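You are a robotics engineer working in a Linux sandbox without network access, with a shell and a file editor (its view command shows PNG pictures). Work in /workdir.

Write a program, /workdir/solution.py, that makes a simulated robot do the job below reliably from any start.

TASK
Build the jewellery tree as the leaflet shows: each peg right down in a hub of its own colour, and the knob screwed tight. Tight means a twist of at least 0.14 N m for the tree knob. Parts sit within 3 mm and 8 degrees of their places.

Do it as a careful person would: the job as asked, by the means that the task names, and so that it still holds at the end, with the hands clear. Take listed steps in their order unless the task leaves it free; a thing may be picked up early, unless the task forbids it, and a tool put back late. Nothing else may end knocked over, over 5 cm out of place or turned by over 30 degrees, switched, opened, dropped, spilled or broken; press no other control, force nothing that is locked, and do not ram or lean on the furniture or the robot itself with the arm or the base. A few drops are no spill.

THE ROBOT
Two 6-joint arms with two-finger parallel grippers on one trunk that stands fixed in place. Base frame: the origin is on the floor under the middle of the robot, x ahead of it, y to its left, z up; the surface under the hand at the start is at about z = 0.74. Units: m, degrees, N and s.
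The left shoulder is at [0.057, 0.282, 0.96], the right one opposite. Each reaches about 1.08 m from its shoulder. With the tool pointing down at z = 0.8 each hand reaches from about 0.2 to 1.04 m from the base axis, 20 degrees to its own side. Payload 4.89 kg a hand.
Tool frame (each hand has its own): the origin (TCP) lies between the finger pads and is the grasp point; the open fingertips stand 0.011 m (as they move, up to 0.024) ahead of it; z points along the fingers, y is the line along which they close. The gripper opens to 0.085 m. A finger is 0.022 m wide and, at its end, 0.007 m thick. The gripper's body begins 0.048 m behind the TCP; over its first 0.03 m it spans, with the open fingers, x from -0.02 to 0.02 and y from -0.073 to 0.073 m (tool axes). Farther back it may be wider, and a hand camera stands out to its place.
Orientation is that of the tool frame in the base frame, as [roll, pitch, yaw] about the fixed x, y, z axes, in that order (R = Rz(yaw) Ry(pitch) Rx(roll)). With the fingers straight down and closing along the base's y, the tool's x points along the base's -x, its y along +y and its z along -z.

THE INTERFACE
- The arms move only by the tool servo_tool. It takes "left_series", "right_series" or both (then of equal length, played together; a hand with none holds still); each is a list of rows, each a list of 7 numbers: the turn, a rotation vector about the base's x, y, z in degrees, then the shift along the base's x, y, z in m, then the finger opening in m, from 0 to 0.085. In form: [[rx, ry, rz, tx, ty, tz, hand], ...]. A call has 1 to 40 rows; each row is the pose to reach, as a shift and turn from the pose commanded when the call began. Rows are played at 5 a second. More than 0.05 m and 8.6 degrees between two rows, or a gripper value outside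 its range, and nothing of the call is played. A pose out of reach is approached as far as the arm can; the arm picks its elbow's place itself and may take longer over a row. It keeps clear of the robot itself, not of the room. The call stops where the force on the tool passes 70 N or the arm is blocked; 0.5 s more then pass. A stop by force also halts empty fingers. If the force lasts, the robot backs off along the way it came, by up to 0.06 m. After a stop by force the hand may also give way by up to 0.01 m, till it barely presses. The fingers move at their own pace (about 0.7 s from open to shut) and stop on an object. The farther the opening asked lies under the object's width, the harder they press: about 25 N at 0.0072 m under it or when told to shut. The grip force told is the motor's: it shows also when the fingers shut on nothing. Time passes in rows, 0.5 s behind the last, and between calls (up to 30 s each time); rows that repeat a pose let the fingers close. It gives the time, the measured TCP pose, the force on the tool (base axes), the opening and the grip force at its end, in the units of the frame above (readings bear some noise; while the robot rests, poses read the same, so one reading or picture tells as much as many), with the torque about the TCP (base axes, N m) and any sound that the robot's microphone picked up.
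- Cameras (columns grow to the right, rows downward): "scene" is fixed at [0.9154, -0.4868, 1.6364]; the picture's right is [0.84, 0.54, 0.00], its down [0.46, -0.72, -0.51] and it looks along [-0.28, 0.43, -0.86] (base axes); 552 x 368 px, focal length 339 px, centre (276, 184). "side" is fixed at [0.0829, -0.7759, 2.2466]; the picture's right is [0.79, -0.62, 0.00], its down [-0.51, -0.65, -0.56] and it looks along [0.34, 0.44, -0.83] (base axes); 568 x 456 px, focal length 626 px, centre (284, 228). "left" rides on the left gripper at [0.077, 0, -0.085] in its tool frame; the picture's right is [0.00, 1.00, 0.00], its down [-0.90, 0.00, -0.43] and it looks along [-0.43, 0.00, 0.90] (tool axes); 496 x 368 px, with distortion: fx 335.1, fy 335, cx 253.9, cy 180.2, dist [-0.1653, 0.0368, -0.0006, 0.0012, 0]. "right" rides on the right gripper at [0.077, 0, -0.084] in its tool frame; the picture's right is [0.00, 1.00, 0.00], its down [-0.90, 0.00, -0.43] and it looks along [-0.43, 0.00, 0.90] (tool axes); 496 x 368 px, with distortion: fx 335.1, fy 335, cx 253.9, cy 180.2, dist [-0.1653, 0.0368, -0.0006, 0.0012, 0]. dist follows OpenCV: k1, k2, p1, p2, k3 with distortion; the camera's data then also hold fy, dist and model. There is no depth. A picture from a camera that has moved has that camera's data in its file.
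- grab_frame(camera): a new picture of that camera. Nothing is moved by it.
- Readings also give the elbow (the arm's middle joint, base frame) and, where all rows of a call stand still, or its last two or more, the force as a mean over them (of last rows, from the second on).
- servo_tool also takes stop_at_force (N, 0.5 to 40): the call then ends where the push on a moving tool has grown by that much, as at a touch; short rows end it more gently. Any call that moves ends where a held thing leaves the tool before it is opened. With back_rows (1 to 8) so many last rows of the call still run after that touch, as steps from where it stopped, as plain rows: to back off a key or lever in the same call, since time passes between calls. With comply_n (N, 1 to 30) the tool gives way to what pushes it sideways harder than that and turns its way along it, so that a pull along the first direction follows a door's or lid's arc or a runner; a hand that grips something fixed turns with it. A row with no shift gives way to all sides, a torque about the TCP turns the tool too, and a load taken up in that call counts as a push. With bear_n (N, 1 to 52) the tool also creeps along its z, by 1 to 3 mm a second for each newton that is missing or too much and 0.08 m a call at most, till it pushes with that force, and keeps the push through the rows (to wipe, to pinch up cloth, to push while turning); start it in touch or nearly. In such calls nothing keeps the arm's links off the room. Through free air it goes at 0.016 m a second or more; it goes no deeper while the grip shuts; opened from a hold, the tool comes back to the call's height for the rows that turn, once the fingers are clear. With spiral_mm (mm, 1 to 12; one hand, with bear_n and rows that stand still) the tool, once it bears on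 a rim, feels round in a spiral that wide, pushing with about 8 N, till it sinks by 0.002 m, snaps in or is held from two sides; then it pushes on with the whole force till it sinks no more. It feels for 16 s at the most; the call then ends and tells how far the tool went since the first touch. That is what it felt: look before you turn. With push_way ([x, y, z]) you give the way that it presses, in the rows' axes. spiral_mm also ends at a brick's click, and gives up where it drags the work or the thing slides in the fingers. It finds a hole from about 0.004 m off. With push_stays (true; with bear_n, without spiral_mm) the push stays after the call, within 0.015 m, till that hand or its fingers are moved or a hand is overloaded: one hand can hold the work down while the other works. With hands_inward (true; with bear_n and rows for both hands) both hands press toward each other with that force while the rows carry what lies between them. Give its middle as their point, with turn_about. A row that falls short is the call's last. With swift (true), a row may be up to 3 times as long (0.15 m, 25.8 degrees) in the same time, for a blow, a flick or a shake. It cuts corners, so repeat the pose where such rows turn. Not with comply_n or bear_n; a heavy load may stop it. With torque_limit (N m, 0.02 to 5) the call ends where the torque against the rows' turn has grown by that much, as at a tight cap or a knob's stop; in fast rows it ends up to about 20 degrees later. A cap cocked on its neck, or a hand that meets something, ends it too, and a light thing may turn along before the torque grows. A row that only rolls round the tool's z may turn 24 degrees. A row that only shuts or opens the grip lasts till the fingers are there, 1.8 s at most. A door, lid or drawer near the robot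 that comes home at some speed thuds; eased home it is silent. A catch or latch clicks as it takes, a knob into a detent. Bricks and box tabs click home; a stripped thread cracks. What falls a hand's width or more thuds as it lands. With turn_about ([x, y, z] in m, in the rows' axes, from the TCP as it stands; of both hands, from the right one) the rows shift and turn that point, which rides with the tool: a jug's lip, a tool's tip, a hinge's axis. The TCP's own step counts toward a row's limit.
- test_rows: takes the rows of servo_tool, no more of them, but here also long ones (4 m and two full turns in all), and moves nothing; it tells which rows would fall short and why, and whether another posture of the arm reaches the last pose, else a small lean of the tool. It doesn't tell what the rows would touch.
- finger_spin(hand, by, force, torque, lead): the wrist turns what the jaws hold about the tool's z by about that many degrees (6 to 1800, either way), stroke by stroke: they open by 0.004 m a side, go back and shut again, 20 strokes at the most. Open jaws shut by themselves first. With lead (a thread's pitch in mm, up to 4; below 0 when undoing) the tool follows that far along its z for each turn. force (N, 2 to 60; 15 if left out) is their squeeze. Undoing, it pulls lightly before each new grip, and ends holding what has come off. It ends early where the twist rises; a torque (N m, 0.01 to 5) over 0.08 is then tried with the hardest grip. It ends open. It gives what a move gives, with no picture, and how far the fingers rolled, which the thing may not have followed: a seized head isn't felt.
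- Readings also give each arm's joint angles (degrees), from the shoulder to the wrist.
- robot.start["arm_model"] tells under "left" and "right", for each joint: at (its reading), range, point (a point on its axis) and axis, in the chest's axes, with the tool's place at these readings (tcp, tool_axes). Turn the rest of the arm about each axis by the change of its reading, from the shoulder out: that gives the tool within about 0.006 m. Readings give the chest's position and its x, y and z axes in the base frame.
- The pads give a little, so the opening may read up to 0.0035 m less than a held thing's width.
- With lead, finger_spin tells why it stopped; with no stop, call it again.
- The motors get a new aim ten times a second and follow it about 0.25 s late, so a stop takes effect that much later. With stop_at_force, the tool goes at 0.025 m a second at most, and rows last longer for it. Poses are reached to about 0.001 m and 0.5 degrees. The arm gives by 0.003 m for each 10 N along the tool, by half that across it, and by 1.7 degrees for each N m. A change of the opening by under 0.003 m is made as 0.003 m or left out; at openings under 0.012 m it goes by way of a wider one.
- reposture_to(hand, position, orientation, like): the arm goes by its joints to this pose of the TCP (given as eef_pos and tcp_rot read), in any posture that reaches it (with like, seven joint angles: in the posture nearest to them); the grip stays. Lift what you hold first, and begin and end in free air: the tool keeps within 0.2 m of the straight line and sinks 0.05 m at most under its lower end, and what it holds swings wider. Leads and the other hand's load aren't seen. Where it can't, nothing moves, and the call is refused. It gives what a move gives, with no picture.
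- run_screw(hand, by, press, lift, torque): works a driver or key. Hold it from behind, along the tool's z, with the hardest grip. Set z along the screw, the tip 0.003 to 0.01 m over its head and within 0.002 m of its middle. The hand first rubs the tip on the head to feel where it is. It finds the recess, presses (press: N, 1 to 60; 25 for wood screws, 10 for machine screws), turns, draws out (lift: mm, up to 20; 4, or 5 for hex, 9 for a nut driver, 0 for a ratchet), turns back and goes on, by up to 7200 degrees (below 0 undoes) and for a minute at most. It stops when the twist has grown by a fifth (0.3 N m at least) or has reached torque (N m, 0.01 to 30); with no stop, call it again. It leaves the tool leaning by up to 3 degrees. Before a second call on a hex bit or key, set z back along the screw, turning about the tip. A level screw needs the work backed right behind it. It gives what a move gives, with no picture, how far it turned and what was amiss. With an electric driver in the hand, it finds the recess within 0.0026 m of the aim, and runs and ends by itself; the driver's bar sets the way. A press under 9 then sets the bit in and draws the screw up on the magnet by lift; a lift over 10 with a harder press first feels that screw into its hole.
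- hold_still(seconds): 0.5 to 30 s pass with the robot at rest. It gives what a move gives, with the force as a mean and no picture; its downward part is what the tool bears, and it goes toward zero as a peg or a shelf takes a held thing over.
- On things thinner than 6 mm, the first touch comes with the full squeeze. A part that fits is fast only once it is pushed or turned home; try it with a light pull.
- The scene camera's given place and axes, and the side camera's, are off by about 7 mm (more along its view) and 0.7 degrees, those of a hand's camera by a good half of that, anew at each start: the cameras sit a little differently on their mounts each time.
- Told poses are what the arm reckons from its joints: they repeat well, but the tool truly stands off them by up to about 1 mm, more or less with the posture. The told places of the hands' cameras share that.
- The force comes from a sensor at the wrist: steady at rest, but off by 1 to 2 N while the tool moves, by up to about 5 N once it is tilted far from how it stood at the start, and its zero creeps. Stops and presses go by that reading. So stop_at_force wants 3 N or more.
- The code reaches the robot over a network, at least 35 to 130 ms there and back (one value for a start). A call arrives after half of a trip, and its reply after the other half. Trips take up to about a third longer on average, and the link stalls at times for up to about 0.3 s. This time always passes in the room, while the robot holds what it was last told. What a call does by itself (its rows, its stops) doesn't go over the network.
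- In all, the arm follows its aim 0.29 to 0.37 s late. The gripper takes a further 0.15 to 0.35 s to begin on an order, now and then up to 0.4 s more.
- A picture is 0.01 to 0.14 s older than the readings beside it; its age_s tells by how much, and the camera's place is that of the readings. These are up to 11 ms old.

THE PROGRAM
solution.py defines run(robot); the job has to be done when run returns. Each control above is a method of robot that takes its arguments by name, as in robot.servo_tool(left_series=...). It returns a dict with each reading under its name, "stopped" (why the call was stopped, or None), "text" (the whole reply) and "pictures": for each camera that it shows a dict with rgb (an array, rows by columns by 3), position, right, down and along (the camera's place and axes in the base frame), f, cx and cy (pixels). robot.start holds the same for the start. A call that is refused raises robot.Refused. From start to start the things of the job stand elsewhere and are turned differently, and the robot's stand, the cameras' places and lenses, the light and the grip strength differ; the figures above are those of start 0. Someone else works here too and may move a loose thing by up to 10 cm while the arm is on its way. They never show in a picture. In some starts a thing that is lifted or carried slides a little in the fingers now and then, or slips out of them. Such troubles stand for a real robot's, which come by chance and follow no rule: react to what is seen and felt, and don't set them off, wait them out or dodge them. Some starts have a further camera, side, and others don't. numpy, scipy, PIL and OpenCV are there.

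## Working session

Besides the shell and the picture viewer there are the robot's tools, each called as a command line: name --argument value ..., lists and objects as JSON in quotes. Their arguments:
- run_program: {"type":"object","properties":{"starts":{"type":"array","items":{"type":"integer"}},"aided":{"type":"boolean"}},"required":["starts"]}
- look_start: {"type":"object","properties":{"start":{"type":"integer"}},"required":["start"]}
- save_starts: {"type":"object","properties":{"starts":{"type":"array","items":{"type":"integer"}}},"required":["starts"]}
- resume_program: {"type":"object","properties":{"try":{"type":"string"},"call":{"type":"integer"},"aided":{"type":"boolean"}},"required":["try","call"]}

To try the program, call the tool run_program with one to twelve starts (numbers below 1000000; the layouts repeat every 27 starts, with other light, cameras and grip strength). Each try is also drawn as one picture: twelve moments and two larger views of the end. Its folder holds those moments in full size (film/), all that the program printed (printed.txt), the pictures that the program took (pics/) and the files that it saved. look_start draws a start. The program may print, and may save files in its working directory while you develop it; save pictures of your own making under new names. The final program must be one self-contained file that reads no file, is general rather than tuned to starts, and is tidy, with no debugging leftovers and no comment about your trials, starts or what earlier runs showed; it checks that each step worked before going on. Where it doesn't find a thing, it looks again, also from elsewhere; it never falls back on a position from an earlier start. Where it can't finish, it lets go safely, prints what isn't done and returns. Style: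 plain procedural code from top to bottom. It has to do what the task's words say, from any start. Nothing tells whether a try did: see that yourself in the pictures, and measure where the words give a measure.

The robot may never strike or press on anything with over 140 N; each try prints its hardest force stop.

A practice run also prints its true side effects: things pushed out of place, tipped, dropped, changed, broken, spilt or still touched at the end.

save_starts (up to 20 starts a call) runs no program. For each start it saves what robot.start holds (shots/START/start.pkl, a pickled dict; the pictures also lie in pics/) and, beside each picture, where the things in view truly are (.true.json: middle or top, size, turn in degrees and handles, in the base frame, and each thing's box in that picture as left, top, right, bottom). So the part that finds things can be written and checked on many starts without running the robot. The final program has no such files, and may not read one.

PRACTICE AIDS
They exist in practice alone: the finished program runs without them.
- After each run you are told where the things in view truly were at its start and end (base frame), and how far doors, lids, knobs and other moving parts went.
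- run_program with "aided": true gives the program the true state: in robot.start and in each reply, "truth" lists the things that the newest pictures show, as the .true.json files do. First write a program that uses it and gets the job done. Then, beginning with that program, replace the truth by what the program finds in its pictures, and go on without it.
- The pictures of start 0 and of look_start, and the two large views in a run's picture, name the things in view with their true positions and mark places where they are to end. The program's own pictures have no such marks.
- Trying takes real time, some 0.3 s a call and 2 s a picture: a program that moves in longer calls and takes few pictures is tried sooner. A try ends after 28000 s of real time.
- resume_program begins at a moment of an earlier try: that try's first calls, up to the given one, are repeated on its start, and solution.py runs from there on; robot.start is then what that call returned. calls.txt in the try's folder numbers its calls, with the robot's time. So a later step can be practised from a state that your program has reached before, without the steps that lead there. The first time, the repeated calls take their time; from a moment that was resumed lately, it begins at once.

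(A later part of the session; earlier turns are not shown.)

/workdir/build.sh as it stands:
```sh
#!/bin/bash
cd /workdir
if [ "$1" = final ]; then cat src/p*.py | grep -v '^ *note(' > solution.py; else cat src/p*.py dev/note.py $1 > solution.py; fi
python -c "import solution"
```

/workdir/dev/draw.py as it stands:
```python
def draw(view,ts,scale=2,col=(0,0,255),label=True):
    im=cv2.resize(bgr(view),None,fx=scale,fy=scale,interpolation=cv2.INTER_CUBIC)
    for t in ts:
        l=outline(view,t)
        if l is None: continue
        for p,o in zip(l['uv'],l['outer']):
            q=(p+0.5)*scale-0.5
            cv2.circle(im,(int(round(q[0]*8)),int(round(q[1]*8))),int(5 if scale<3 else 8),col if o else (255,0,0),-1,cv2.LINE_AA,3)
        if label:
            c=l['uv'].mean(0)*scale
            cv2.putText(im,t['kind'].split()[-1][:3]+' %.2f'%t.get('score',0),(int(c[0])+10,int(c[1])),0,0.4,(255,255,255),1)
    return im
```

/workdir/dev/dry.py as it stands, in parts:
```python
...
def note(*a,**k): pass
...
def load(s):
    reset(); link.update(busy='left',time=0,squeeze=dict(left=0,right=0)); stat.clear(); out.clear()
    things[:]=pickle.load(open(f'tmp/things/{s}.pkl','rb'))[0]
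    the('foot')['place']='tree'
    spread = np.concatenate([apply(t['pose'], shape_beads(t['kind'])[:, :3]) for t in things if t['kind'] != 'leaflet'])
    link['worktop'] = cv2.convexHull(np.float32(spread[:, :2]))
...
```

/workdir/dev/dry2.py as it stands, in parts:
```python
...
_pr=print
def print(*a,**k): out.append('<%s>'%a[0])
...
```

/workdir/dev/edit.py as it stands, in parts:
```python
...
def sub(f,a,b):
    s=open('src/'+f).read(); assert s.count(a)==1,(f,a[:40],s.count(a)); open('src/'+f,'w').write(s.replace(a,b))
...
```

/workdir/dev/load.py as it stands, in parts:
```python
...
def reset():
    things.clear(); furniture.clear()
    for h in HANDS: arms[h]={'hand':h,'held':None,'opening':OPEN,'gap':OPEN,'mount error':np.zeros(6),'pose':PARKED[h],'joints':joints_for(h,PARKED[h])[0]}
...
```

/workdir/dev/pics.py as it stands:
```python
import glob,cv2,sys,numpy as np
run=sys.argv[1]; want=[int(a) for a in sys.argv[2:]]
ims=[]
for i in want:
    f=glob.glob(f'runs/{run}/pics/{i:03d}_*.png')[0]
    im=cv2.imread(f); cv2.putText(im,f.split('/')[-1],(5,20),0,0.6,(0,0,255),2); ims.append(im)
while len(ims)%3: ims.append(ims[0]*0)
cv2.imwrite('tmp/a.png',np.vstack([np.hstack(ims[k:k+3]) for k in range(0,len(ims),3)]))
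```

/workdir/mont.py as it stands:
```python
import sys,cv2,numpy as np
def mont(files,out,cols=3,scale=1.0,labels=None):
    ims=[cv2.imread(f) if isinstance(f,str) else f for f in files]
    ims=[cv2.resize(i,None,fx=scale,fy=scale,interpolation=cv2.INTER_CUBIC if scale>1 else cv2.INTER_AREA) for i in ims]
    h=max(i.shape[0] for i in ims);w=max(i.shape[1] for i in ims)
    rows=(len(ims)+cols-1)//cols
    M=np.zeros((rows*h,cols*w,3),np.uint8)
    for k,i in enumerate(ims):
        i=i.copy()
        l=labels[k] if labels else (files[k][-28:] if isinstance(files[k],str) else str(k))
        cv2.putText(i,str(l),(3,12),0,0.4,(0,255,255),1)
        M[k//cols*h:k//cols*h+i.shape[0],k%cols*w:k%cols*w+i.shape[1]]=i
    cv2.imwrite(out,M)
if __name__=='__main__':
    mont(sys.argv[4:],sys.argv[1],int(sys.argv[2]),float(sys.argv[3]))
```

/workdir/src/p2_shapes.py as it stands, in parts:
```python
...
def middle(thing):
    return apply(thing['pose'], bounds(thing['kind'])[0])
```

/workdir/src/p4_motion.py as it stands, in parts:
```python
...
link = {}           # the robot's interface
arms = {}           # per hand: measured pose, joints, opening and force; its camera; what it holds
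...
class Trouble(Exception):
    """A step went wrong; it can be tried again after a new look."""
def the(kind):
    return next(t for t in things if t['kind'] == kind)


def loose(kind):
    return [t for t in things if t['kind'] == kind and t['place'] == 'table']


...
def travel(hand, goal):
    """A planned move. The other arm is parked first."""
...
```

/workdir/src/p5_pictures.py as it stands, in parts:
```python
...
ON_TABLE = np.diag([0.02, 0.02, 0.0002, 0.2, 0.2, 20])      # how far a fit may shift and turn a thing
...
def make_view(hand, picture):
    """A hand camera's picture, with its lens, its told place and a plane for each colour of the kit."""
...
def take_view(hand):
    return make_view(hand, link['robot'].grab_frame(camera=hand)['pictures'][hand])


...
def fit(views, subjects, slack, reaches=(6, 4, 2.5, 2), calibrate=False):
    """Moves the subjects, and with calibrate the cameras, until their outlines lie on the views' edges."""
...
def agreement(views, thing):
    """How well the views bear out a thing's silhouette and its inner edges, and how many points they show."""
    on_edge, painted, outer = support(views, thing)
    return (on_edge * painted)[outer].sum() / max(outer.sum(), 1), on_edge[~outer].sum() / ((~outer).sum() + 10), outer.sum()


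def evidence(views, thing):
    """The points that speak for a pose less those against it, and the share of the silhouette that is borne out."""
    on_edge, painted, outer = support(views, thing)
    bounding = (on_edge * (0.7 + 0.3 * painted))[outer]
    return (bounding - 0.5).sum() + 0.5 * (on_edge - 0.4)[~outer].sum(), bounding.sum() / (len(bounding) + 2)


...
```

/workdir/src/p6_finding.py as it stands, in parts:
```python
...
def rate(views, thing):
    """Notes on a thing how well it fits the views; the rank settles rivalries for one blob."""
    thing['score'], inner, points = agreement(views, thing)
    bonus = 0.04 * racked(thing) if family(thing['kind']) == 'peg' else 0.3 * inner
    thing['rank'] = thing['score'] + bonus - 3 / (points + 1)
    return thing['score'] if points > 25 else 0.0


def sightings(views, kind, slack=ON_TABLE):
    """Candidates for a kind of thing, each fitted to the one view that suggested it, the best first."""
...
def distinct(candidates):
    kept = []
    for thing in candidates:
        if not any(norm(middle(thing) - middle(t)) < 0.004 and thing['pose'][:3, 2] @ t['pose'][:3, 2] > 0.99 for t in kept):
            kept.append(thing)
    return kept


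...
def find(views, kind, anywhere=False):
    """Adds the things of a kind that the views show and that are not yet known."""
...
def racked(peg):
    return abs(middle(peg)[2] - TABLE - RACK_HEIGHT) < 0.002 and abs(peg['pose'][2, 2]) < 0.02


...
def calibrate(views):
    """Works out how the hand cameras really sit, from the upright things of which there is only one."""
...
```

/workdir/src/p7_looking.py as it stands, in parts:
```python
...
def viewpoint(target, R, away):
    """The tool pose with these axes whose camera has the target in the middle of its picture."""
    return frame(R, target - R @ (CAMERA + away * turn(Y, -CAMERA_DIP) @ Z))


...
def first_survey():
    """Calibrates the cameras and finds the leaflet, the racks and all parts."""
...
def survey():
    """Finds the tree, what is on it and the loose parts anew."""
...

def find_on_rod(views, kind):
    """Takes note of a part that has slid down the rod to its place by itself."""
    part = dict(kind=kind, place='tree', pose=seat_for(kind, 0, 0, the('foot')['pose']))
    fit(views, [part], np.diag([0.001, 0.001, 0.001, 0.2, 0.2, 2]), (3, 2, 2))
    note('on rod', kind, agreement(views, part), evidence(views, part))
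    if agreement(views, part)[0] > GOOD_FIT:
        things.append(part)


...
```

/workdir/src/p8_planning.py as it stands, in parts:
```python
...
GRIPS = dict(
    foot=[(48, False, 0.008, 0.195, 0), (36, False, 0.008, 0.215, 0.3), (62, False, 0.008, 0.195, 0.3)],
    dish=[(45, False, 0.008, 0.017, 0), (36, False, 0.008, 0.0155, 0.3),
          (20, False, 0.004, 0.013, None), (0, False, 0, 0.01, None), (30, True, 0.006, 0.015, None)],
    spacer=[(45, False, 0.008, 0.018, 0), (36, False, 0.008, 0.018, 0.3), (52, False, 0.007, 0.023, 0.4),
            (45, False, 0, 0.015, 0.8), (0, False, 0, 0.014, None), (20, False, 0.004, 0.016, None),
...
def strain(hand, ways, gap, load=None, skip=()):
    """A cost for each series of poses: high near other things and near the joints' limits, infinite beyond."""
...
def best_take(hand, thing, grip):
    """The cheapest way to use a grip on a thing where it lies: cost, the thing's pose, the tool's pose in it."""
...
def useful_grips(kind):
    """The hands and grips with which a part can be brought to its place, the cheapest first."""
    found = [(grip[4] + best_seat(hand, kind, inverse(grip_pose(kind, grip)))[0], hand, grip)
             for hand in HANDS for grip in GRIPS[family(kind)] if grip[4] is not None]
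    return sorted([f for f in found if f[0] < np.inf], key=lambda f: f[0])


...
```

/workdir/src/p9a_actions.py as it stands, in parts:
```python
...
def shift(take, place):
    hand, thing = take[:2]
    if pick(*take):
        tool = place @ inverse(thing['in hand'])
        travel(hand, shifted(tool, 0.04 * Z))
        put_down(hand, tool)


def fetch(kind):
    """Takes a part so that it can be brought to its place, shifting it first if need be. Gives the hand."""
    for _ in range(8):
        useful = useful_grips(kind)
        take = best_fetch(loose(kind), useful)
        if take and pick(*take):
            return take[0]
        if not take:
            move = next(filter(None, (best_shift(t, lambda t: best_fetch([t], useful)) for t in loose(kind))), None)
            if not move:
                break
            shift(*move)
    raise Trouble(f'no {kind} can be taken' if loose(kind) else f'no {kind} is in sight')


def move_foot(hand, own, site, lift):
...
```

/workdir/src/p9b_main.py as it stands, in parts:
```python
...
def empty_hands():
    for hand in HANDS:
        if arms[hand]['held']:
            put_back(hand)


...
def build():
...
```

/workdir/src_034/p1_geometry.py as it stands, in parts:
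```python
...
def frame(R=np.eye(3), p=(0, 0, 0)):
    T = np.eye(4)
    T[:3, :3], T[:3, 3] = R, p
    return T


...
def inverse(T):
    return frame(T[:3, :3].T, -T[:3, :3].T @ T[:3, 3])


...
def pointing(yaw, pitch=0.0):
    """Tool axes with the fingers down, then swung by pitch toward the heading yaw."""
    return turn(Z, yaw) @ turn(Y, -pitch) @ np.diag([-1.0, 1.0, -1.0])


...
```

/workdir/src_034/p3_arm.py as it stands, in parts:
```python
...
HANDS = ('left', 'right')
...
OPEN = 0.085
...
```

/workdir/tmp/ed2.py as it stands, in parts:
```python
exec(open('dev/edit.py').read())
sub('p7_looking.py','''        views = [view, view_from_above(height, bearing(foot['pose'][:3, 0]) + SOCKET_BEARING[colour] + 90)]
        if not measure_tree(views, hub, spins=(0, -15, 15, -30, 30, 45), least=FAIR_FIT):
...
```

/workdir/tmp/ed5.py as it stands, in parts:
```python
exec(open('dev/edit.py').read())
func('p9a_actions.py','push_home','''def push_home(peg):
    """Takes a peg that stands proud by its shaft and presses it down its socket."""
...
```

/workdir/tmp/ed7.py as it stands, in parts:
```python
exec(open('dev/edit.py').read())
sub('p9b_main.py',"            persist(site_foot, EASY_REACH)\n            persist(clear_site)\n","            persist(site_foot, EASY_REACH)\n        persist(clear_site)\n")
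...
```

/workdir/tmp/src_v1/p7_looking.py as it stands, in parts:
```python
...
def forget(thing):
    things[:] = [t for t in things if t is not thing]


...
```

View /workdir/tmp/a.png

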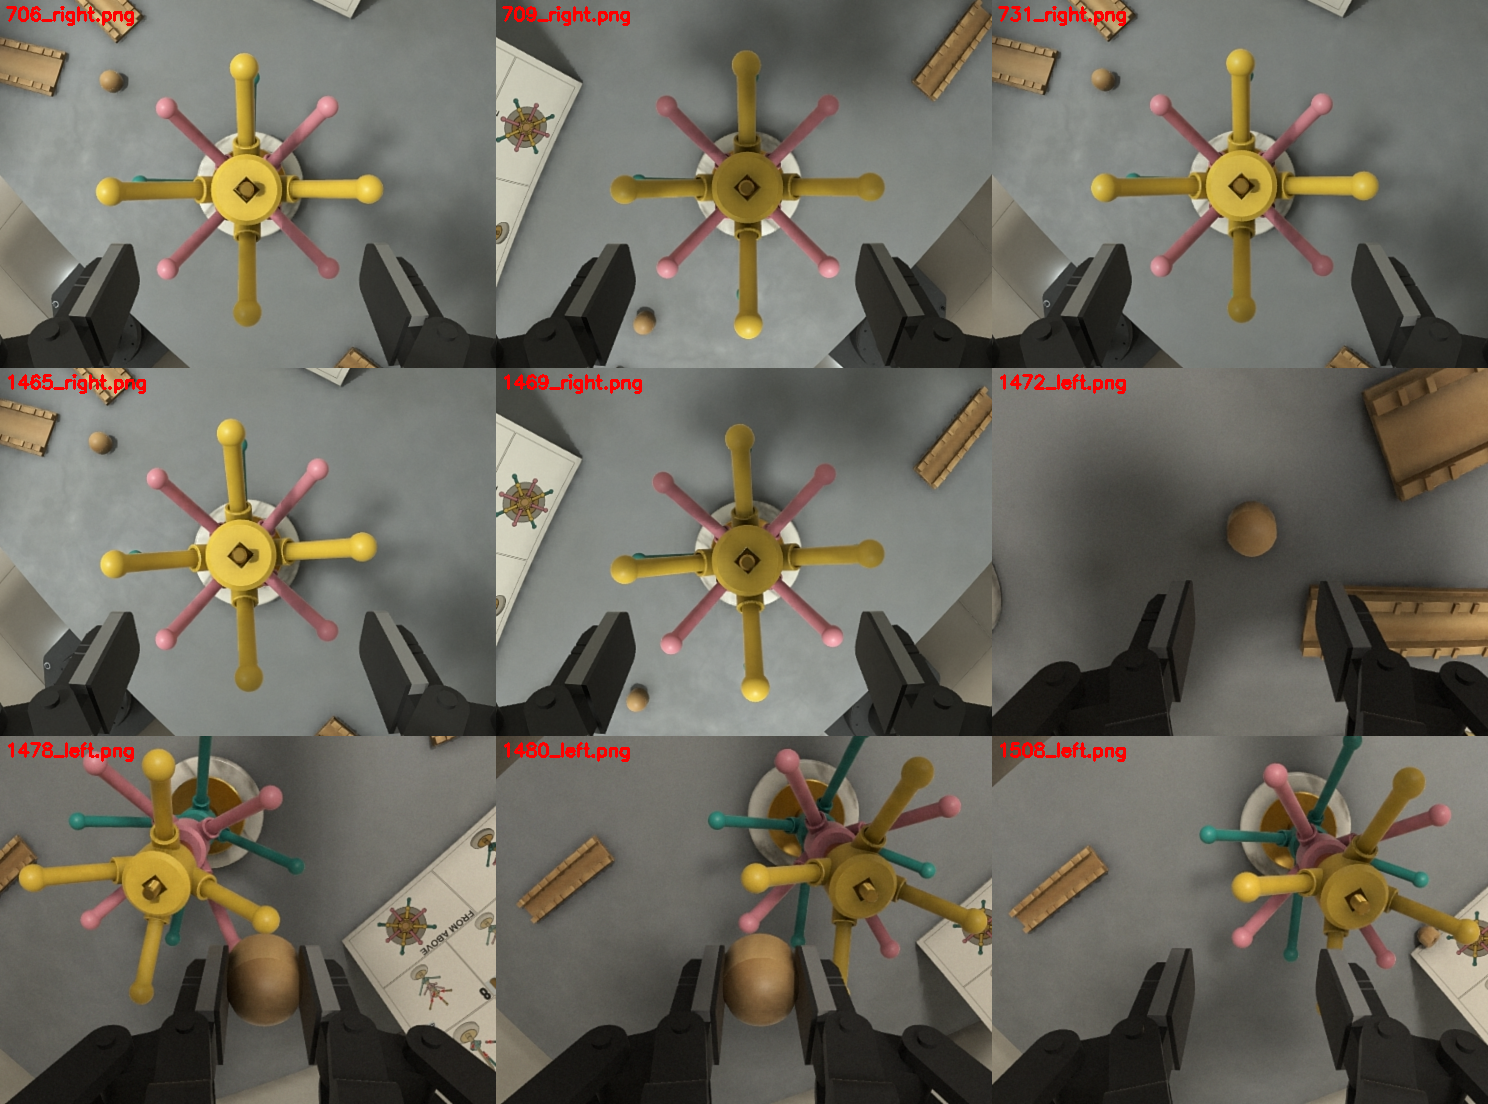

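```bash
cd /workdir && ls runs/034_start125/pics | grep png | cut -d_ -f1 | sort -n | awk '$1<250' | tr '\n' ' '; awk '$2>200 && $2<430' runs/034_start125/calls.txt | awk '{printf "%s:%s%s ", $1,int($2),($4=="grab_frame"?"G":($4=="servo_tool"?"":$4))}'; cat > /tmp/t4.py <<'E'
import sys; sys.argv=sys.argv[:1]
exec(open('dev/dry2.py').read())
rng=np.random.default_rng(0); load(17); link['robot']=R
_add=add
def add(kind,count):
    if kind=='teal peg':
        _pr(count,[(round(float(c),2),h,g[0]) for c,h,g in useful_grips(kind)])
        for p in loose(kind): _pr('   ',middle(p),[(h,g[0],round(float(c),2)) for h in HANDS for g in GRIPS['peg'] if (c:=best_take(h,p,g)[0])<9])
    if kind=='pink hub': sys.exit()
    _add(kind,count)
build()
E
python /tmp/t4.py
```

```text
000 000 000 000 006 008 011 013 016 020 022 024 027 030 033 037 045 047 067 074 077 096 104 106 127 134 136 161 169 171 196 202 204 233 235 237 239 241 244 246 249 83:201 84:201G 85:203 86:204 87:206 88:207 89:208 90:211 91:215 92:216 93:219 94:224 95:226 96:229 97:231 98:233 99:242 100:247 101:248 102:249G 103:250 104:252 105:254 106:256 107:263 108:263G 109:265 110:265G 111:267 112:269 113:270 114:271 115:273 116:274 117:275 118:277 119:278 120:280 121:281 122:282 123:284 124:285 125:287 126:288 127:289 128:291 129:293 130:295 131:306 132:306G 133:307 134:309 135:311 136:313 137:320 138:323 139:323G 140:326 141:326G 142:328 143:330 144:331 145:332 146:333 147:335 148:336 149:338 150:339 151:340 152:342 153:343 154:345 155:346 156:348 157:349 158:351 159:352 160:354 161:356 162:363 163:366 164:367G 165:368 166:370 167:372 168:374 169:378 170:378G 171:380 172:380G 173:382 174:384 175:385 176:386 177:387 178:389 179:390 180:392 181:393 182:394 183:396 184:397 185:399 186:400 187:402 188:403 189:404 190:406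 191:407 192:409 193:410 194:411 195:413 196:415 197:427 198:427G 199:429 1 [(0.3, 'right', 48), (0.3, 'left', 48), (0.47, 'right', 41), (0.47, 'left', 41), (0.58, 'right', 57), (0.58, 'left', 57), (1.84, 'right', 90), (1.93, 'left', 90)]
    [0.612 0.458 0.759] [('left', 48, 0.68), ('left', 41, 0.74), ('left', 57, 0.6), ('left', 66, 0.52), ('left', 76, 0.46), ('left', 90, 0.42), ('left', 90, 0.43), ('left', 90, 0.42), ('left', 70, 0.56), ('left', 115, 0.56), ('left', 120, 0.6), ('left', 90, 0.24), ('left', 90, 0.23), ('left', 70, 0.32), ('left', 115, 0.37), ('left', 120, 0.41), ('right', 120, 2.07), ('right', 120, 1.9)]
    [0.624 0.501 0.759] [('left', 48, 0.62), ('left', 41, 0.69), ('left', 57, 0.53), ('left', 66, 0.46), ('left', 76, 0.44), ('left', 90, 0.42), ('left', 90, 0.43), ('left', 90, 0.42), ('left', 70, 0.52), ('left', 115, 0.51), ('left', 120, 0.51), ('left', 90, 0.24), ('left', 90, 0.23), ('left', 70, 0.32), ('left', 115, 0.31), ('left', 120, 0.32)]
    [0.59  0.377 0.759] [('left', 48, 0.8), ('left', 41, 0.85), ('left', 57, 0.74), ('left', 66, 0.64), ('left', 76, 0.58), ('left', 90, 0.5), ('left', 90, 0.51), ('left', 90, 0.5), ('left', 70, 0.67), ('left', 115, 0.7), ('left', 120, 0.79), ('left', 90, 0.24), ('left', 90, 0.23), ('left', 70, 0.33), ('left', 115, 0.49), ('left', 120, 0.59), ('right', 76, 1.79), ('right', 90, 0.69), ('right', 90, 0.83), ('right', 90, 0.69), ('right', 115, 0.91), ('right', 120, 0.72), ('right', 90, 0.64), ('right', 90, 0.5), ('right', 115, 0.73), ('right', 120, 0.54)]
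    [0.602 0.419 0.759] [('left', 48, 0.74), ('left', 41, 0.79), ('left', 57, 0.66), ('left', 66, 0.57), ('left', 76, 0.51), ('left', 90, 0.43), ('left', 90, 0.45), ('left', 90, 0.43), ('left', 70, 0.61), ('left', 115, 0.62), ('left', 120, 0.69), ('left', 90, 0.24), ('left', 90, 0.23), ('left', 70, 0.32), ('left', 115, 0.43), ('left', 120, 0.5), ('right', 90, 1.04), ('right', 90, 1.04), ('right', 120, 1.09), ('right', 90, 0.88), ('right', 120, 0.92)]
2 [(0.3, 'right', 48), (0.3, 'left', 48), (0.47, 'right', 41), (0.47, 'left', 41), (0.58, 'right', 57), (0.58, 'left', 57), (2.09, 'left', 90), (2.33, 'right', 90)]
    [0.612 0.458 0.759] [('left', 48, 0.68), ('left', 41, 0.74), ('left', 57, 0.6), ('left', 66, 0.52), ('left', 76, 0.46), ('left', 90, 0.42), ('left', 90, 0.43), ('left', 90, 0.42), ('left', 70, 0.56), ('left', 115, 0.56), ('left', 120, 0.6), ('left', 90, 0.24), ('left', 90, 0.23), ('left', 70, 0.32), ('left', 115, 0.37), ('left', 120, 0.41), ('right', 120, 2.07), ('right', 120, 1.9)]
    [0.59  0.377 0.759] [('left', 48, 0.8), ('left', 41, 0.85), ('left', 57, 0.74), ('left', 66, 0.64), ('left', 76, 0.58), ('left', 90, 0.5), ('left', 90, 0.51), ('left', 90, 0.5), ('left', 70, 0.67), ('left', 115, 0.7), ('left', 120, 0.79), ('left', 90, 0.24), ('left', 90, 0.23), ('left', 70, 0.33), ('left', 115, 0.49), ('left', 120, 0.59), ('right', 76, 1.79), ('right', 90, 0.69), ('right', 90, 0.83), ('right', 90, 0.69), ('right', 115, 0.91), ('right', 120, 0.72), ('right', 90, 0.64), ('right', 90, 0.5), ('right', 115, 0.73), ('right', 120, 0.54)]
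    [0.602 0.419 0.759] [('left', 48, 0.74), ('left', 41, 0.79), ('left', 57, 0.66), ('left', 66, 0.57), ('left', 76, 0.51), ('left', 90, 0.43), ('left', 90, 0.45), ('left', 90, 0.43), ('left', 70, 0.61), ('left', 115, 0.62), ('left', 120, 0.69), ('left', 90, 0.24), ('left', 90, 0.23), ('left', 70, 0.32), ('left', 115, 0.43), ('left', 120, 0.5), ('right', 90, 1.04), ('right', 90, 1.04), ('right', 120, 1.09), ('right', 90, 0.88), ('right', 120, 0.92)]
3 [(0.31, 'right', 48), (0.47, 'right', 41), (0.47, 'left', 41), (0.59, 'left', 48), (0.59, 'right', 57), (0.74, 'left', 57), (2.54, 'right', 90)]
    [0.59  0.377 0.759] [('left', 48, 0.8), ('left', 41, 0.85), ('left', 57, 0.74), ('left', 66, 0.64), ('left', 76, 0.58), ('left', 90, 0.5), ('left', 90, 0.51), ('left', 90, 0.5), ('left', 70, 0.67), ('left', 115, 0.7), ('left', 120, 0.79), ('left', 90, 0.24), ('left', 90, 0.23), ('left', 70, 0.33), ('left', 115, 0.49), ('left', 120, 0.59), ('right', 76, 1.79), ('right', 90, 0.69), ('right', 90, 0.83), ('right', 90, 0.69), ('right', 115, 0.91), ('right', 120, 0.72), ('right', 90, 0.64), ('right', 90, 0.5), ('right', 115, 0.73), ('right', 120, 0.54)]
    [0.602 0.419 0.759] [('left', 48, 0.74), ('left', 41, 0.79), ('left', 57, 0.66), ('left', 66, 0.57), ('left', 76, 0.51), ('left', 90, 0.43), ('left', 90, 0.45), ('left', 90, 0.43), ('left', 70, 0.61), ('left', 115, 0.62), ('left', 120, 0.69), ('left', 90, 0.24), ('left', 90, 0.23), ('left', 70, 0.32), ('left', 115, 0.43), ('left', 120, 0.5), ('right', 120, 1.09), ('right', 120, 0.92)]
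4 [(0.31, 'right', 48), (0.47, 'right', 41), (0.47, 'left', 41), (0.59, 'left', 48), (0.59, 'right', 57), (0.74, 'left', 57)]
    [0.59  0.377 0.759] [('left', 48, 0.8), ('left', 41, 0.85), ('left', 57, 0.74), ('left', 66, 0.64), ('left', 76, 0.58), ('left', 90, 0.5), ('left', 90, 0.51), ('left', 90, 0.5), ('left', 70, 0.67), ('left', 115, 0.7), ('left', 120, 0.79), ('left', 90, 0.24), ('left', 90, 0.23), ('left', 70, 0.33), ('left', 115, 0.49), ('left', 120, 0.59), ('right', 76, 1.79), ('right', 90, 0.69), ('right', 90, 0.83), ('right', 90, 0.69), ('right', 115, 0.91), ('right', 120, 0.72), ('right', 90, 0.64), ('right', 90, 0.5), ('right', 115, 0.73), ('right', 120, 0.54)]Traceback (most recent call last):
  File "/tmp/t4.py", line 11, in <module>
    build()
    ~~~~~^^
  File "/workdir/src/p9b_main.py", line 101, in build
    persist(check_tier, colour)
    ~~~~~~~^^^^^^^^^^^^^^^^^^^^
  File "/workdir/src/p9b_main.py", line 81, in persist
    return step(*args)
  File "/workdir/src/p9b_main.py", line 34, in check_tier
    add(colour + ' peg', 4)
    ~~~^^^^^^^^^^^^^^^^^^^^
  File "/tmp/t4.py", line 7, in add
    _pr(count,[(round(float(c),2),h,g[0]) for c,h,g in useful_grips(kind)])
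                                                       ~~~~~~~~~~~~^^^^^^
  File "/workdir/src/p8_planning.py", line 139, in useful_grips
    found = [(grip[4] + best_seat(hand, kind, inverse(grip_pose(kind, grip)))[0], hand, grip)
                        ~~~~~~~~~^^^^^^^^^^^^^^^^^^^^^^^^^^^^^^^^^^^^^^^^^^^^
  File "<string>", line 37, in best_seat
  File "/workdir/src/p8_planning.py", line 130, in best_seat
    cost = strain(hand, ways, LOOSE_GAP[family(kind)]) + 0.5 * np.abs(ways[:, 0, 2, 1])
           ~~~~~~^^^^^^^^^^^^^^^^^^^^^^^^^^^^^^^^^^^^^
  File "/workdir/src/p8_planning.py", line 56, in strain
    joints = joints_for(hand, ways).reshape(len(ways), -1, 6)
ValueError: cannot reshape array of size 0 into shape (0,newaxis,6)
```

```bash
cd /workdir && cat > dev/e35.py <<'E'


def persist(step, *args):
    for attempt in range(2):
        try:
            if attempt:
                empty_hands()
                survey()
            return step(*args)
        except (Trouble, link['robot'].Refused) as trouble:
            print(f'Mishap: {trouble}.')
            if step is check_tier:
                return
    raise Trouble('too many mishaps in one step')
_ct=check_tier
def check_tier(colour):
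    _ct(colour)
    if abs(the('foot')['pose'][1,3]-0.049)<0.01: raise SystemExit
_sk=spin_knob
E
./build.sh dev/e35.py && python dev/pics.py 034_start125 127 161 196 202 233 235
```

```text
(no output)
```

View /workdir/tmp/a.png

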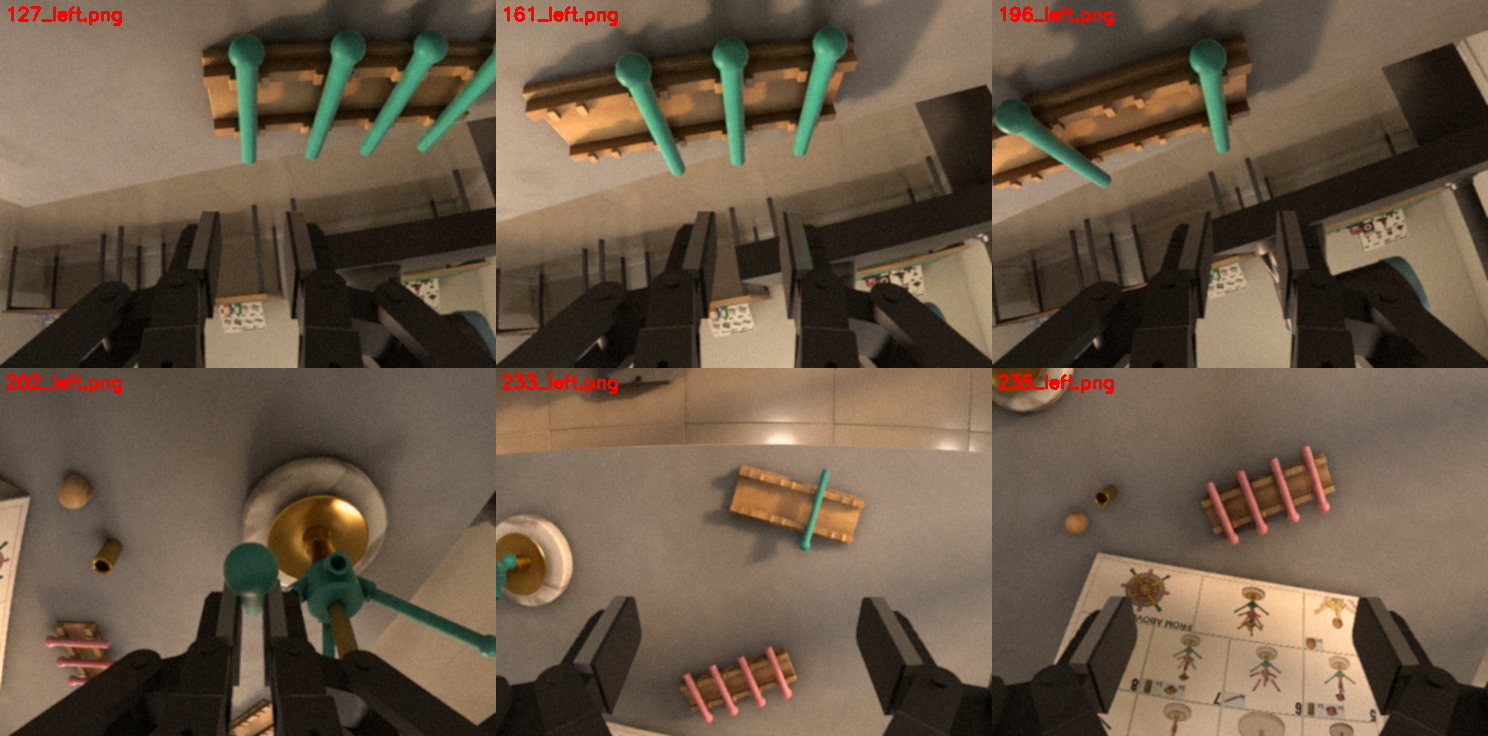

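run_program --starts '[125,141]'

```text
start 125: the program ran to its end; ended at 530 s after 258 calls; force stops 0; side effects: none; picture: runs/035_start125/film.png
truly, at the start (base frame, m): marble tree foot middle [0.684, 0.049, 0.874], turned -24.0 degrees; ring dish middle [0.602, 0.228, 0.752], turned 9.0 degrees; brass spacer middle [0.657, -0.363, 0.758], turned -110.0 degrees; teal tree peg middle [0.623, 0.5, 0.759], turned -105.0 degrees; teal tree peg middle [0.612, 0.457, 0.759], turned -105.0 degrees; teal tree peg middle [0.601, 0.418, 0.759], turned -105.0 degrees; teal tree peg middle [0.59, 0.376, 0.759], turned -105.0 degrees; teal tree hub middle [0.95, -0.012, 0.757], turned 122.0 degrees; brass spacer middle [0.866, 0.145, 0.758], turned -78.0 degrees; pink tree peg middle [0.848, 0.419, 0.759], turned -69.0 degrees; pink tree peg middle [0.863, 0.379, 0.759], turned -69.0 degrees; pink tree peg middle [0.879, 0.338, 0.759], turned -69.0 degrees; pink tree peg middle [0.894, 0.299, 0.759], turned -69.0 degrees; pink tree hub middle [0.858, -0.171, 0.757], turned 122.0 degrees; brass spacer middle [0.72, 0.189, 0.758], turned 106.0 degrees; yellow tree peg middle [0.736, -0.179, 0.759], turned -105.0 degrees
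truly, at the end (base frame, m): marble tree foot middle [0.683, 0.048, 0.874], turned -24.0 degrees; ring dish middle [0.683, 0.049, 0.774], turned -15.0 degrees; brass spacer middle [0.657, -0.363, 0.758], turned -110.0 degrees; teal tree peg middle [0.63, 0.028, 0.867], turned 88.0 degrees; teal tree peg middle [0.663, 0.102, 0.867], turned 49.0 degrees; teal tree peg middle [0.704, -0.005, 0.867], turned -143.0 degrees; teal tree peg middle [0.736, 0.069, 0.867], turned -53.0 degrees; teal tree hub middle [0.683, 0.049, 0.839], turned 66.0 degrees; brass spacer middle [0.866, 0.145, 0.758], turned -78.0 degrees; pink tree peg middle [0.848, 0.419, 0.759], turned -69.0 degrees; pink tree peg middle [0.863, 0.379, 0.759], turned -69.0 degrees; pink tree peg middle [0.879, 0.338, 0.759], turned -69.0 degrees; pink tree peg middle [0.894, 0.299, 0.759], turned -69.0 degrees; pink tree hub middle [0.858, -0.171, 0.757], turned 122.0 degrees; brass spacer middle [0.683, 0.049, 0.804], turned 84.0 degrees; yellow tree peg middle [0.736, -0.179, 0.759], turned -105.0 degrees
The teal peg caught; lining it up again.

start 141: the program ran to its end; ended at 1540 s after 739 calls; force stops 0; side effects: none; picture: runs/035_start141/film.png
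truly, at the start (base frame, m): marble tree foot middle [0.719, -0.024, 0.874], turned 88.0 degrees; ring dish middle [0.569, 0.038, 0.752], turned 110.0 degrees; brass spacer middle [0.765, -0.167, 0.758], turned -94.0 degrees; teal tree peg middle [0.575, 0.413, 0.759], turned -62.0 degrees; teal tree peg middle [0.596, 0.373, 0.759], turned -62.0 degrees; teal tree peg middle [0.614, 0.338, 0.759], turned -62.0 degrees; teal tree peg middle [0.634, 0.299, 0.759], turned -62.0 degrees; teal tree hub middle [0.66, -0.202, 0.757], turned -135.0 degrees; brass spacer middle [0.761, 0.127, 0.758], turned 33.0 degrees; pink tree peg middle [0.764, 0.395, 0.759], turned -92.0 degrees; pink tree peg middle [0.763, 0.353, 0.759], turned -92.0 degrees; pink tree peg middle [0.761, 0.309, 0.759], turned -92.0 degrees; pink tree peg middle [0.76, 0.267, 0.759], turned -92.0 degrees; pink tree hub middle [0.851, -0.236, 0.757], turned -101.0 degrees; brass spacer middle [0.533, -0.084, 0.758], turned -5.0 degrees; yellow tree peg middle [0.635, -0.304, 0.759], turned -86.0 degrees
truly, at the end (base frame, m): marble tree foot middle [0.717, -0.021, 0.874], turned 89.0 degrees; ring dish middle [0.717, -0.021, 0.774], turned 18.0 degrees; brass spacer middle [0.717, -0.022, 0.944], turned -21.0 degrees; teal tree peg middle [0.757, -0.062, 0.867], turned -81.0 degrees; teal tree peg middle [0.676, -0.061, 0.867], turned 153.0 degrees; teal tree peg middle [0.677, 0.02, 0.867], turned 14.0 degrees; teal tree peg middle [0.758, 0.019, 0.867], turned -60.0 degrees; teal tree hub middle [0.717, -0.021, 0.839], turned 179.0 degrees; brass spacer middle [0.717, -0.022, 0.874], turned -44.0 degrees; pink tree peg middle [0.767, -0.023, 0.931], turned -91.0 degrees; pink tree peg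 middle [0.716, -0.071, 0.931], turned -174.0 degrees; pink tree peg middle [0.668, -0.021, 0.931], turned 102.0 degrees; pink tree peg middle [0.718, 0.028, 0.931], turned 12.0 degrees; pink tree hub middle [0.717, -0.022, 0.909], turned -91.0 degrees; brass spacer middle [0.717, -0.021, 0.804], turned -92.0 degrees; yellow tree peg middle [0.747, 0.008, 0.994], turned -39.0 degrees
Mishap: the teal hub slipped out of the left hand.
Mishap: the pink hub slipped out of the right hand.
The pink peg caught; lining it up again.
The tree is built.
```

```bash
cd /workdir && cat >> dev/load.py <<'E'
def pic_view(run,i,gap=OPEN):
    f=glob.glob(f'/workdir/runs/{run}/pics/{i:03d}_*.png')[0]; hand=f.split('_')[-1][:-4]
    d=json.load(open(f[:-3]+'json')); d['rgb']=cv2.imread(f)[:,:,::-1]
    d0=json.load(open(f'/workdir/start0/pics/000_{hand}.json'))
    cam=lambda d: frame(Rotation.from_matrix(np.array([d['right'],d['down'],d['along']]).T).as_matrix(),d['position'])
    t0=frame(Rotation.from_euler('xyz',[180,0,179.9 if hand=='left' else 180],degrees=True).as_matrix(),[0.6119,0.272,1.061] if hand=='left' else [0.6351,-0.3078,1.0945])
    keep=arms[hand]['pose'],arms[hand]['gap']; arms[hand]['pose']=cam(d)@inverse(cam(d0))@t0; arms[hand]['gap']=gap
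    v=make_view(hand,d); arms[hand]['pose'],arms[hand]['gap']=keep
    return v
E
cat > /tmp/t5.py <<'E'
exec(open('dev/load.py').read())
reset(); run='034_start125'
V=[pic_view(run,i) for i in (6,8,11,13,16,20,22,24,27,30)]
def overviews(s): return V
first_survey()
for t in things: print(t['kind'],middle(t),t['pose'][:3,2],round(t.get('score',0),2))
for p in loose('teal peg'): print('   ',middle(p),[(h[0],g[0],round(float(c),2)) for h in HANDS for g in GRIPS['peg'] if (c:=best_take(h,p,g)[0])<9])
pickle.dump(([{k:v for k,v in t.items() if k!='view'} for t in things],arms,link),open('tmp/s125.pkl','wb'))
E
python /tmp/t5.py; grep -E "^(look|grip|entry|step) teal" runs/035_start125/log.txt | cut -c1-150
```

```text
leaflet [1.129 0.295 0.844] [0. 0. 1.] 0.83
foot [0.683 0.049 0.874] [-0.003  0.001  1.   ] 0.88
dish [0.602 0.229 0.752] [-0.001 -0.     1.   ] 0.82
teal hub [ 0.95  -0.013  0.757] [-0.002  0.     1.   ] 0.88
pink hub [ 0.859 -0.172  0.757] [-0.001 -0.002  1.   ] 0.87
yellow hub [ 0.969 -0.208  0.757] [-0.004 -0.001  1.   ] 0.86
knob [0.908 0.088 0.753] [-0.001  0.     1.   ] 0.88
teal peg [0.624 0.5   0.759] [ 0.967 -0.256 -0.   ] 0.95
teal peg [0.59  0.377 0.759] [ 0.967 -0.256  0.   ] 0.93
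teal peg [0.612 0.46  0.747] [ 0.966 -0.258  0.03 ] 0.96
teal peg [0.602 0.419 0.759] [ 0.967 -0.255 -0.   ] 0.84
pink peg [0.879 0.338 0.759] [0.933 0.36  0.   ] 0.79
pink peg [0.894 0.299 0.759] [0.934 0.358 0.001] 0.76
pink peg [0.863 0.38  0.759] [0.933 0.36  0.001] 0.75
pink peg [0.848 0.419 0.759] [0.933 0.359 0.   ] 0.72
pink rack [0.871 0.359 0.749] [0. 0. 1.] 0
yellow peg [ 0.715 -0.258  0.759] [ 0.966 -0.26  -0.   ] 0.89
yellow peg [ 0.703 -0.301  0.759] [ 0.966 -0.26   0.   ] 0.88
yellow peg [ 0.725 -0.22   0.759] [ 0.965 -0.26  -0.   ] 0.85
yellow peg [ 0.736 -0.179  0.759] [ 0.965 -0.261  0.001] 0.84
yellow rack [ 0.72  -0.239  0.749] [0. 0. 1.] 0
spacer [ 0.657 -0.363  0.758] [-0.002  0.001  1.   ] 0.89
spacer [0.866 0.144 0.758] [-0.001  0.002  1.   ] 0.81
spacer [0.72  0.189 0.758] [0.    0.001 1.   ] 0.75
    [0.624 0.5   0.759] [('l', 48, 0.57), ('l', 41, 0.6), ('l', 57, 0.52), ('l', 66, 0.45), ('l', 76, 0.42), ('l', 90, 0.42), ('l', 90, 0.43), ('l', 90, 0.42), ('l', 70, 0.44), ('l', 115, 0.46), ('l', 120, 0.51), ('l', 90, 0.24), ('l', 90, 0.23), ('l', 70, 0.24), ('l', 115, 0.27), ('l', 120, 0.32)]
    [0.59  0.377 0.759] [('l', 48, 0.7), ('l', 41, 0.77), ('l', 57, 0.64), ('l', 66, 0.6), ('l', 76, 0.56), ('l', 90, 0.49), ('l', 90, 0.5), ('l', 90, 0.49), ('l', 70, 0.59), ('l', 115, 0.66), ('l', 120, 0.8), ('l', 90, 0.24), ('l', 90, 0.23), ('l', 70, 0.24), ('l', 115, 0.45), ('l', 120, 0.59), ('r', 76, 1.61), ('r', 90, 0.64), ('r', 90, 0.67), ('r', 90, 0.64), ('r', 115, 0.7), ('r', 120, 0.67), ('r', 90, 0.49), ('r', 90, 0.45), ('r', 115, 0.52), ('r', 120, 0.49)]
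    [0.612 0.46  0.747] [('l', 76, 0.59), ('l', 90, 0.54), ('l', 90, 0.54), ('l', 120, 0.78), ('l', 90, 0.35), ('l', 120, 0.59)]
    [0.602 0.419 0.759] [('l', 48, 0.64), ('l', 41, 0.68), ('l', 57, 0.59), ('l', 66, 0.55), ('l', 76, 0.49), ('l', 90, 0.43), ('l', 90, 0.44), ('l', 90, 0.43), ('l', 70, 0.53), ('l', 115, 0.58), ('l', 120, 0.69), ('l', 90, 0.24), ('l', 90, 0.23), ('l', 70, 0.24), ('l', 115, 0.38), ('l', 120, 0.5), ('r', 90, 0.78), ('r', 90, 0.88), ('r', 90, 0.78), ('r', 115, 0.9), ('r', 120, 0.79), ('r', 90, 0.71), ('r', 90, 0.62), ('r', 115, 0.73), ('r', 120, 0.62)]
step teal hub 186.3 #013
look teal hub [-0.5329 0.2207 -0.0545] [0.0197 0.012 -0.0328] 0.8359 #014
grip teal hub right False 0.0381 [0.51 0.37 0.44] 42.9 [7.31 -0 37.31] [-0.7071 0 -0.7071] #015
entry teal hub right 0 180 0.1238 1.209 
step teal peg 243.8 #018
look teal peg [1.026 -0.2555 -0.377] [-0.0256 -0.0963 0.0961] 0.8902 #019
grip teal peg left False 0.0101 [-0.28 0.57 -0.83] 43.3 [-17.08 1.49 63.98] [0.7403 -0.0648 -0.6691] #020
entry teal peg left 0 -20 0.3008 1.305 
step teal peg 309.6 #023
look teal peg [0.1795 0.2025 -0.3783] [-0.0277 -0.1049 -0.1011] 0.9023 #024
grip teal peg left False 0.0095 [-0.38 -0.73 -0.09] 43.2 [-17.08 1.49 63.98] [0.7403 -0.0648 -0.6691] #025
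entry teal peg left 3 -20 0.3 1.224 
entry teal peg left 3 29.99 0.305 0.2357 
step teal peg 396.5 #031
look teal peg [-0.2048 0.3743 -0.3904] [-0.0303 -0.1143 -0.1229] 0.9003 #032
grip teal peg left False 0.0101 [-0.24 -0.15 -0.37] 42.4 [-16.89 2.98 63.98] [0.7319 -0.129 -0.6691] #033
entry teal peg left 1 35 0.5024 1.479 
step teal peg 452.9 #036
look teal peg [2 1.13 -0.41] [-0.0293 -0.1107 -0.0196] 0.8873 #037
grip teal peg left False 0.0101 [-0.37 -0.47 -0.24] 42.5 [-15.92 2.81 68.02] [0.6461 -0.1139 -0.7547] #038
entry teal peg left 2 10 0.2189 1.299 
```

```bash
cd /workdir && cat > /tmp/t6.py <<'E'
exec(open('dev/load.py').read())
reset(); run='034_start125'
V=[pic_view(run,i) for i in (6,8,11,13,16,20,22,24,27,30)]
calibrate(V)
R=distinct(sightings(V,'teal peg'))
for t in R:
    s0=t['score']; fit(V,[t],ON_TABLE,(4,2.5,2)); rate(V,t)
    print(middle(t),t['pose'][:3,2],'%.2f -> %.2f rank %.2f'%(s0,t['score'],t['rank']),[int(agreement([v],t)[2]) for v in V],np.round(evidence(V,t),2))
print(sum(1 for _ in sightings(V,'teal peg')))
E
python /tmp/t6.py
```

```text
[0.624 0.5   0.759] [ 0.967 -0.256 -0.   ] 0.95 -> 0.95 rank 0.95 [77, 0, 0, 0, 0, 0, 0, 0, 0, 0] [34.79  0.92]
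[0.59  0.377 0.759] [ 0.966 -0.258 -0.   ] 0.95 -> 0.93 rank 0.95 [78, 0, 0, 67, 30, 0, 0, 0, 0, 0] [74.19  0.91]
[0.59  0.378 0.746] [ 0.976 -0.215  0.03 ] 0.97 -> 0.45 rank 0.44 [78, 0, 0, 66, 33, 0, 0, 0, 0, 0] [15.45  0.58]
[0.602 0.421 0.746] [ 0.966 -0.255  0.03 ] 0.96 -> 0.73 rank 0.70 [77, 0, 0, 25, 0, 0, 0, 0, 0, 0] [29.43  0.77]
[0.613 0.46  0.746] [ 0.966 -0.258  0.03 ] 0.96 -> 0.96 rank 0.92 [77, 0, 0, 0, 0, 0, 0, 0, 0, 0] [35.37  0.94]
[0.624 0.504 0.746] [ 0.964 -0.264  0.03 ] 0.95 -> 0.95 rank 0.91 [77, 0, 0, 0, 0, 0, 0, 0, 0, 0] [35.17  0.93]
[0.613 0.458 0.759] [ 0.968 -0.253 -0.   ] 0.89 -> 0.88 rank 0.89 [77, 0, 0, 0, 0, 0, 0, 0, 0, 0] [29.52  0.86]
[0.603 0.419 0.759] [ 0.967 -0.256 -0.   ] 0.87 -> 0.84 rank 0.85 [77, 0, 0, 23, 0, 0, 0, 0, 0, 0] [34.55  0.83]
[0.589 0.377 0.759] [-0.965  0.262 -0.   ] 0.83 -> 0.81 rank 0.84 [78, 0, 0, 66, 27, 0, 0, 0, 0, 0] [53.51  0.81]
[0.59  0.377 0.747] [-0.966  0.258  0.03 ] 0.87 -> 0.46 rank 0.44 [78, 0, 0, 63, 33, 0, 0, 0, 0, 0] [16.22  0.59]
[0.582 0.389 0.746] [ 0.967 -0.252  0.03 ] 0.87 -> 0.34 rank 0.32 [78, 0, 0, 68, 15, 0, 0, 0, 0, 0] [8.44 0.54]
[0.622 0.501 0.759] [-0.967  0.256 -0.   ] 0.82 -> 0.82 rank 0.82 [78, 0, 0, 0, 0, 0, 0, 0, 0, 0] [24.91  0.8 ]
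[0.601 0.421 0.746] [-0.968  0.251  0.03 ] 0.85 -> 0.66 rank 0.63 [77, 0, 0, 21, 0, 0, 0, 0, 0, 0] [21.36  0.71]
[0.581 0.388 0.746] [-0.967  0.254  0.03 ] 0.85 -> 0.33 rank 0.31 [78, 0, 0, 68, 19, 0, 0, 0, 0, 0] [6.95 0.54]
[0.624 0.504 0.746] [-0.969  0.246  0.03 ] 0.84 -> 0.84 rank 0.80 [78, 0, 0, 0, 0, 0, 0, 0, 0, 0] [26.56  0.82]
[0.612 0.46  0.746] [-0.968  0.248  0.03 ] 0.82 -> 0.82 rank 0.79 [77, 0, 0, 0, 0, 0, 0, 0, 0, 0] [24.72  0.8 ]
[0.557 0.385 0.759] [ 0.969 -0.247  0.   ] 0.80 -> 0.62 rank 0.64 [78, 0, 0, 52, 9, 0, 0, 0, 0, 0] [29.1  0.7]
[0.599 0.42  0.759] [-0.966  0.258  0.   ] 0.77 -> 0.73 rank 0.74 [77, 0, 0, 23, 0, 0, 0, 0, 0, 0] [23.06  0.72]
[0.552 0.396 0.746] [ 0.966 -0.258  0.03 ] 0.82 -> 0.32 rank 0.30 [78, 0, 0, 53, 0, 0, 0, 0, 0, 0] [-0.5   0.49]
[0.618 0.379 0.746] [-0.961  0.277  0.03 ] 0.83 -> 0.18 rank 0.16 [78, 0, 0, 44, 37, 0, 0, 0, 0, 0] [-13.94   0.41]
[0.61  0.459 0.759] [-0.967  0.254  0.   ] 0.75 -> 0.74 rank 0.74 [77, 0, 0, 0, 0, 0, 0, 0, 0, 0] [18.34  0.72]
[0.626 0.367 0.759] [-0.968  0.25   0.   ] 0.77 -> 0.40 rank 0.42 [78, 0, 0, 43, 45, 0, 0, 0, 0, 0] [-2.2   0.48]
[0.584 0.465 0.759] [ 0.967 -0.254  0.   ] 0.53 -> 0.54 rank 0.54 [77, 0, 0, 0, 0, 0, 0, 0, 0, 0] [9.82 0.62]
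[0.652 0.493 0.759] [-0.969  0.248 -0.   ] 0.51 -> 0.50 rank 0.51 [78, 0, 0, 0, 0, 0, 0, 0, 0, 0] [0.63 0.5 ]
[0.653 0.497 0.746] [-0.971  0.237  0.03 ] 0.54 -> 0.52 rank 0.48 [78, 0, 0, 0, 0, 0, 0, 0, 0, 0] [1.83 0.51]
[0.583 0.468 0.746] [ 0.966 -0.258  0.03 ] 0.53 -> 0.53 rank 0.49 [77, 0, 0, 0, 0, 0, 0, 0, 0, 0] [8.87 0.6 ]
[0.626 0.414 0.746] [-0.966  0.257  0.03 ] 0.52 -> 0.46 rank 0.42 [77, 0, 0, 9, 0, 0, 0, 0, 0, 0] [9.33 0.6 ]
[0.552 0.387 0.746] [ 0.967 -0.254  0.03 ] 0.47 -> 0.26 rank 0.24 [78, 0, 0, 53, 11, 0, 0, 0, 0, 0] [-0.08  0.49]
32
```

```bash
cd /workdir && cat > /tmp/e.py <<'E'
exec(open('dev/edit.py').read())
sub('p6_finding.py',"bonus = 0.04 * racked(thing)","bonus = 0.12 * racked(thing)")
sub('p7_looking.py','''def find_on_rod(views, kind):''','''def look_closely(thing):
    """Finds a loose thing anew, from close by and from several sides."""
    views = []
    for yaw in (-80, 0, 80):
        pose = viewpoint(middle(thing), pointing(yaw), 0.26)
        cost, hand = min((strain(hand, pose[None, None], OPEN)[0] + 0.3 * (hand != link['busy']), hand) for hand in HANDS)
        if cost < np.inf:
            arms[hand]['opening'] = OPEN
            travel(hand, pose)
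            views.append(take_view(hand))
    forget(thing)
    find(views, thing['kind'], anywhere=True)
    note('closely', [(t['kind'], t['score'], middle(t)) for t in loose(thing['kind'])], view=views)


def find_on_rod(views, kind):''')
sub('p9a_actions.py',"""            shift(*move)
    raise Trouble(f'no {kind} can be taken'""","""            shift(*move)
    for thing in loose(kind):
        look_closely(thing)
    raise Trouble(f'no {kind} can be taken'""")
E
python /tmp/e.py && python /tmp/t5.py | grep teal | head -6; sed -n 1402,1414p runs/034_start141/calls.txt; cat > solution.py <<'E'
def run(robot):
    s=robot.start
    print({k:v for k,v in s.items() if k not in ('pictures','arm_model','truth','text')})
    print(s['text'])
    for k in range(2):
        r=robot.finger_spin(hand='left',by=1800,force=15,lead=1.5,torque=0.2)
        print(r['text'][:900])
        robot.grab_frame(camera='left'); robot.grab_frame(camera='scene')
E
```

```text
teal hub [ 0.95  -0.013  0.757] [-0.002  0.     1.   ] 0.88
teal peg [0.624 0.501 0.759] [ 0.967 -0.256 -0.   ] 0.95
teal peg [0.59  0.377 0.759] [ 0.967 -0.256  0.   ] 0.93
teal peg [0.612 0.458 0.759] [ 0.968 -0.253 -0.   ] 0.88
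teal peg [0.602 0.419 0.759] [ 0.967 -0.255 -0.   ] 0.84
teal rack [0.607 0.438 0.749] [0. 0. 1.] 0
1402 2729.3 s servo_tool
1403 2731.0 s servo_tool
1404 2732.9 s servo_tool
1405 2737.0 s servo_tool
1406 2737.0 s grab_frame
1407 2738.8 s servo_tool
1408 2738.8 s grab_frame
1409 2740.9 s servo_tool
1410 2742.2 s servo_tool
1411 2743.6 s servo_tool
1412 2777.7 s finger_spin
1413 2779.9 s finger_spin
1414 2782.1 s finger_spin
```

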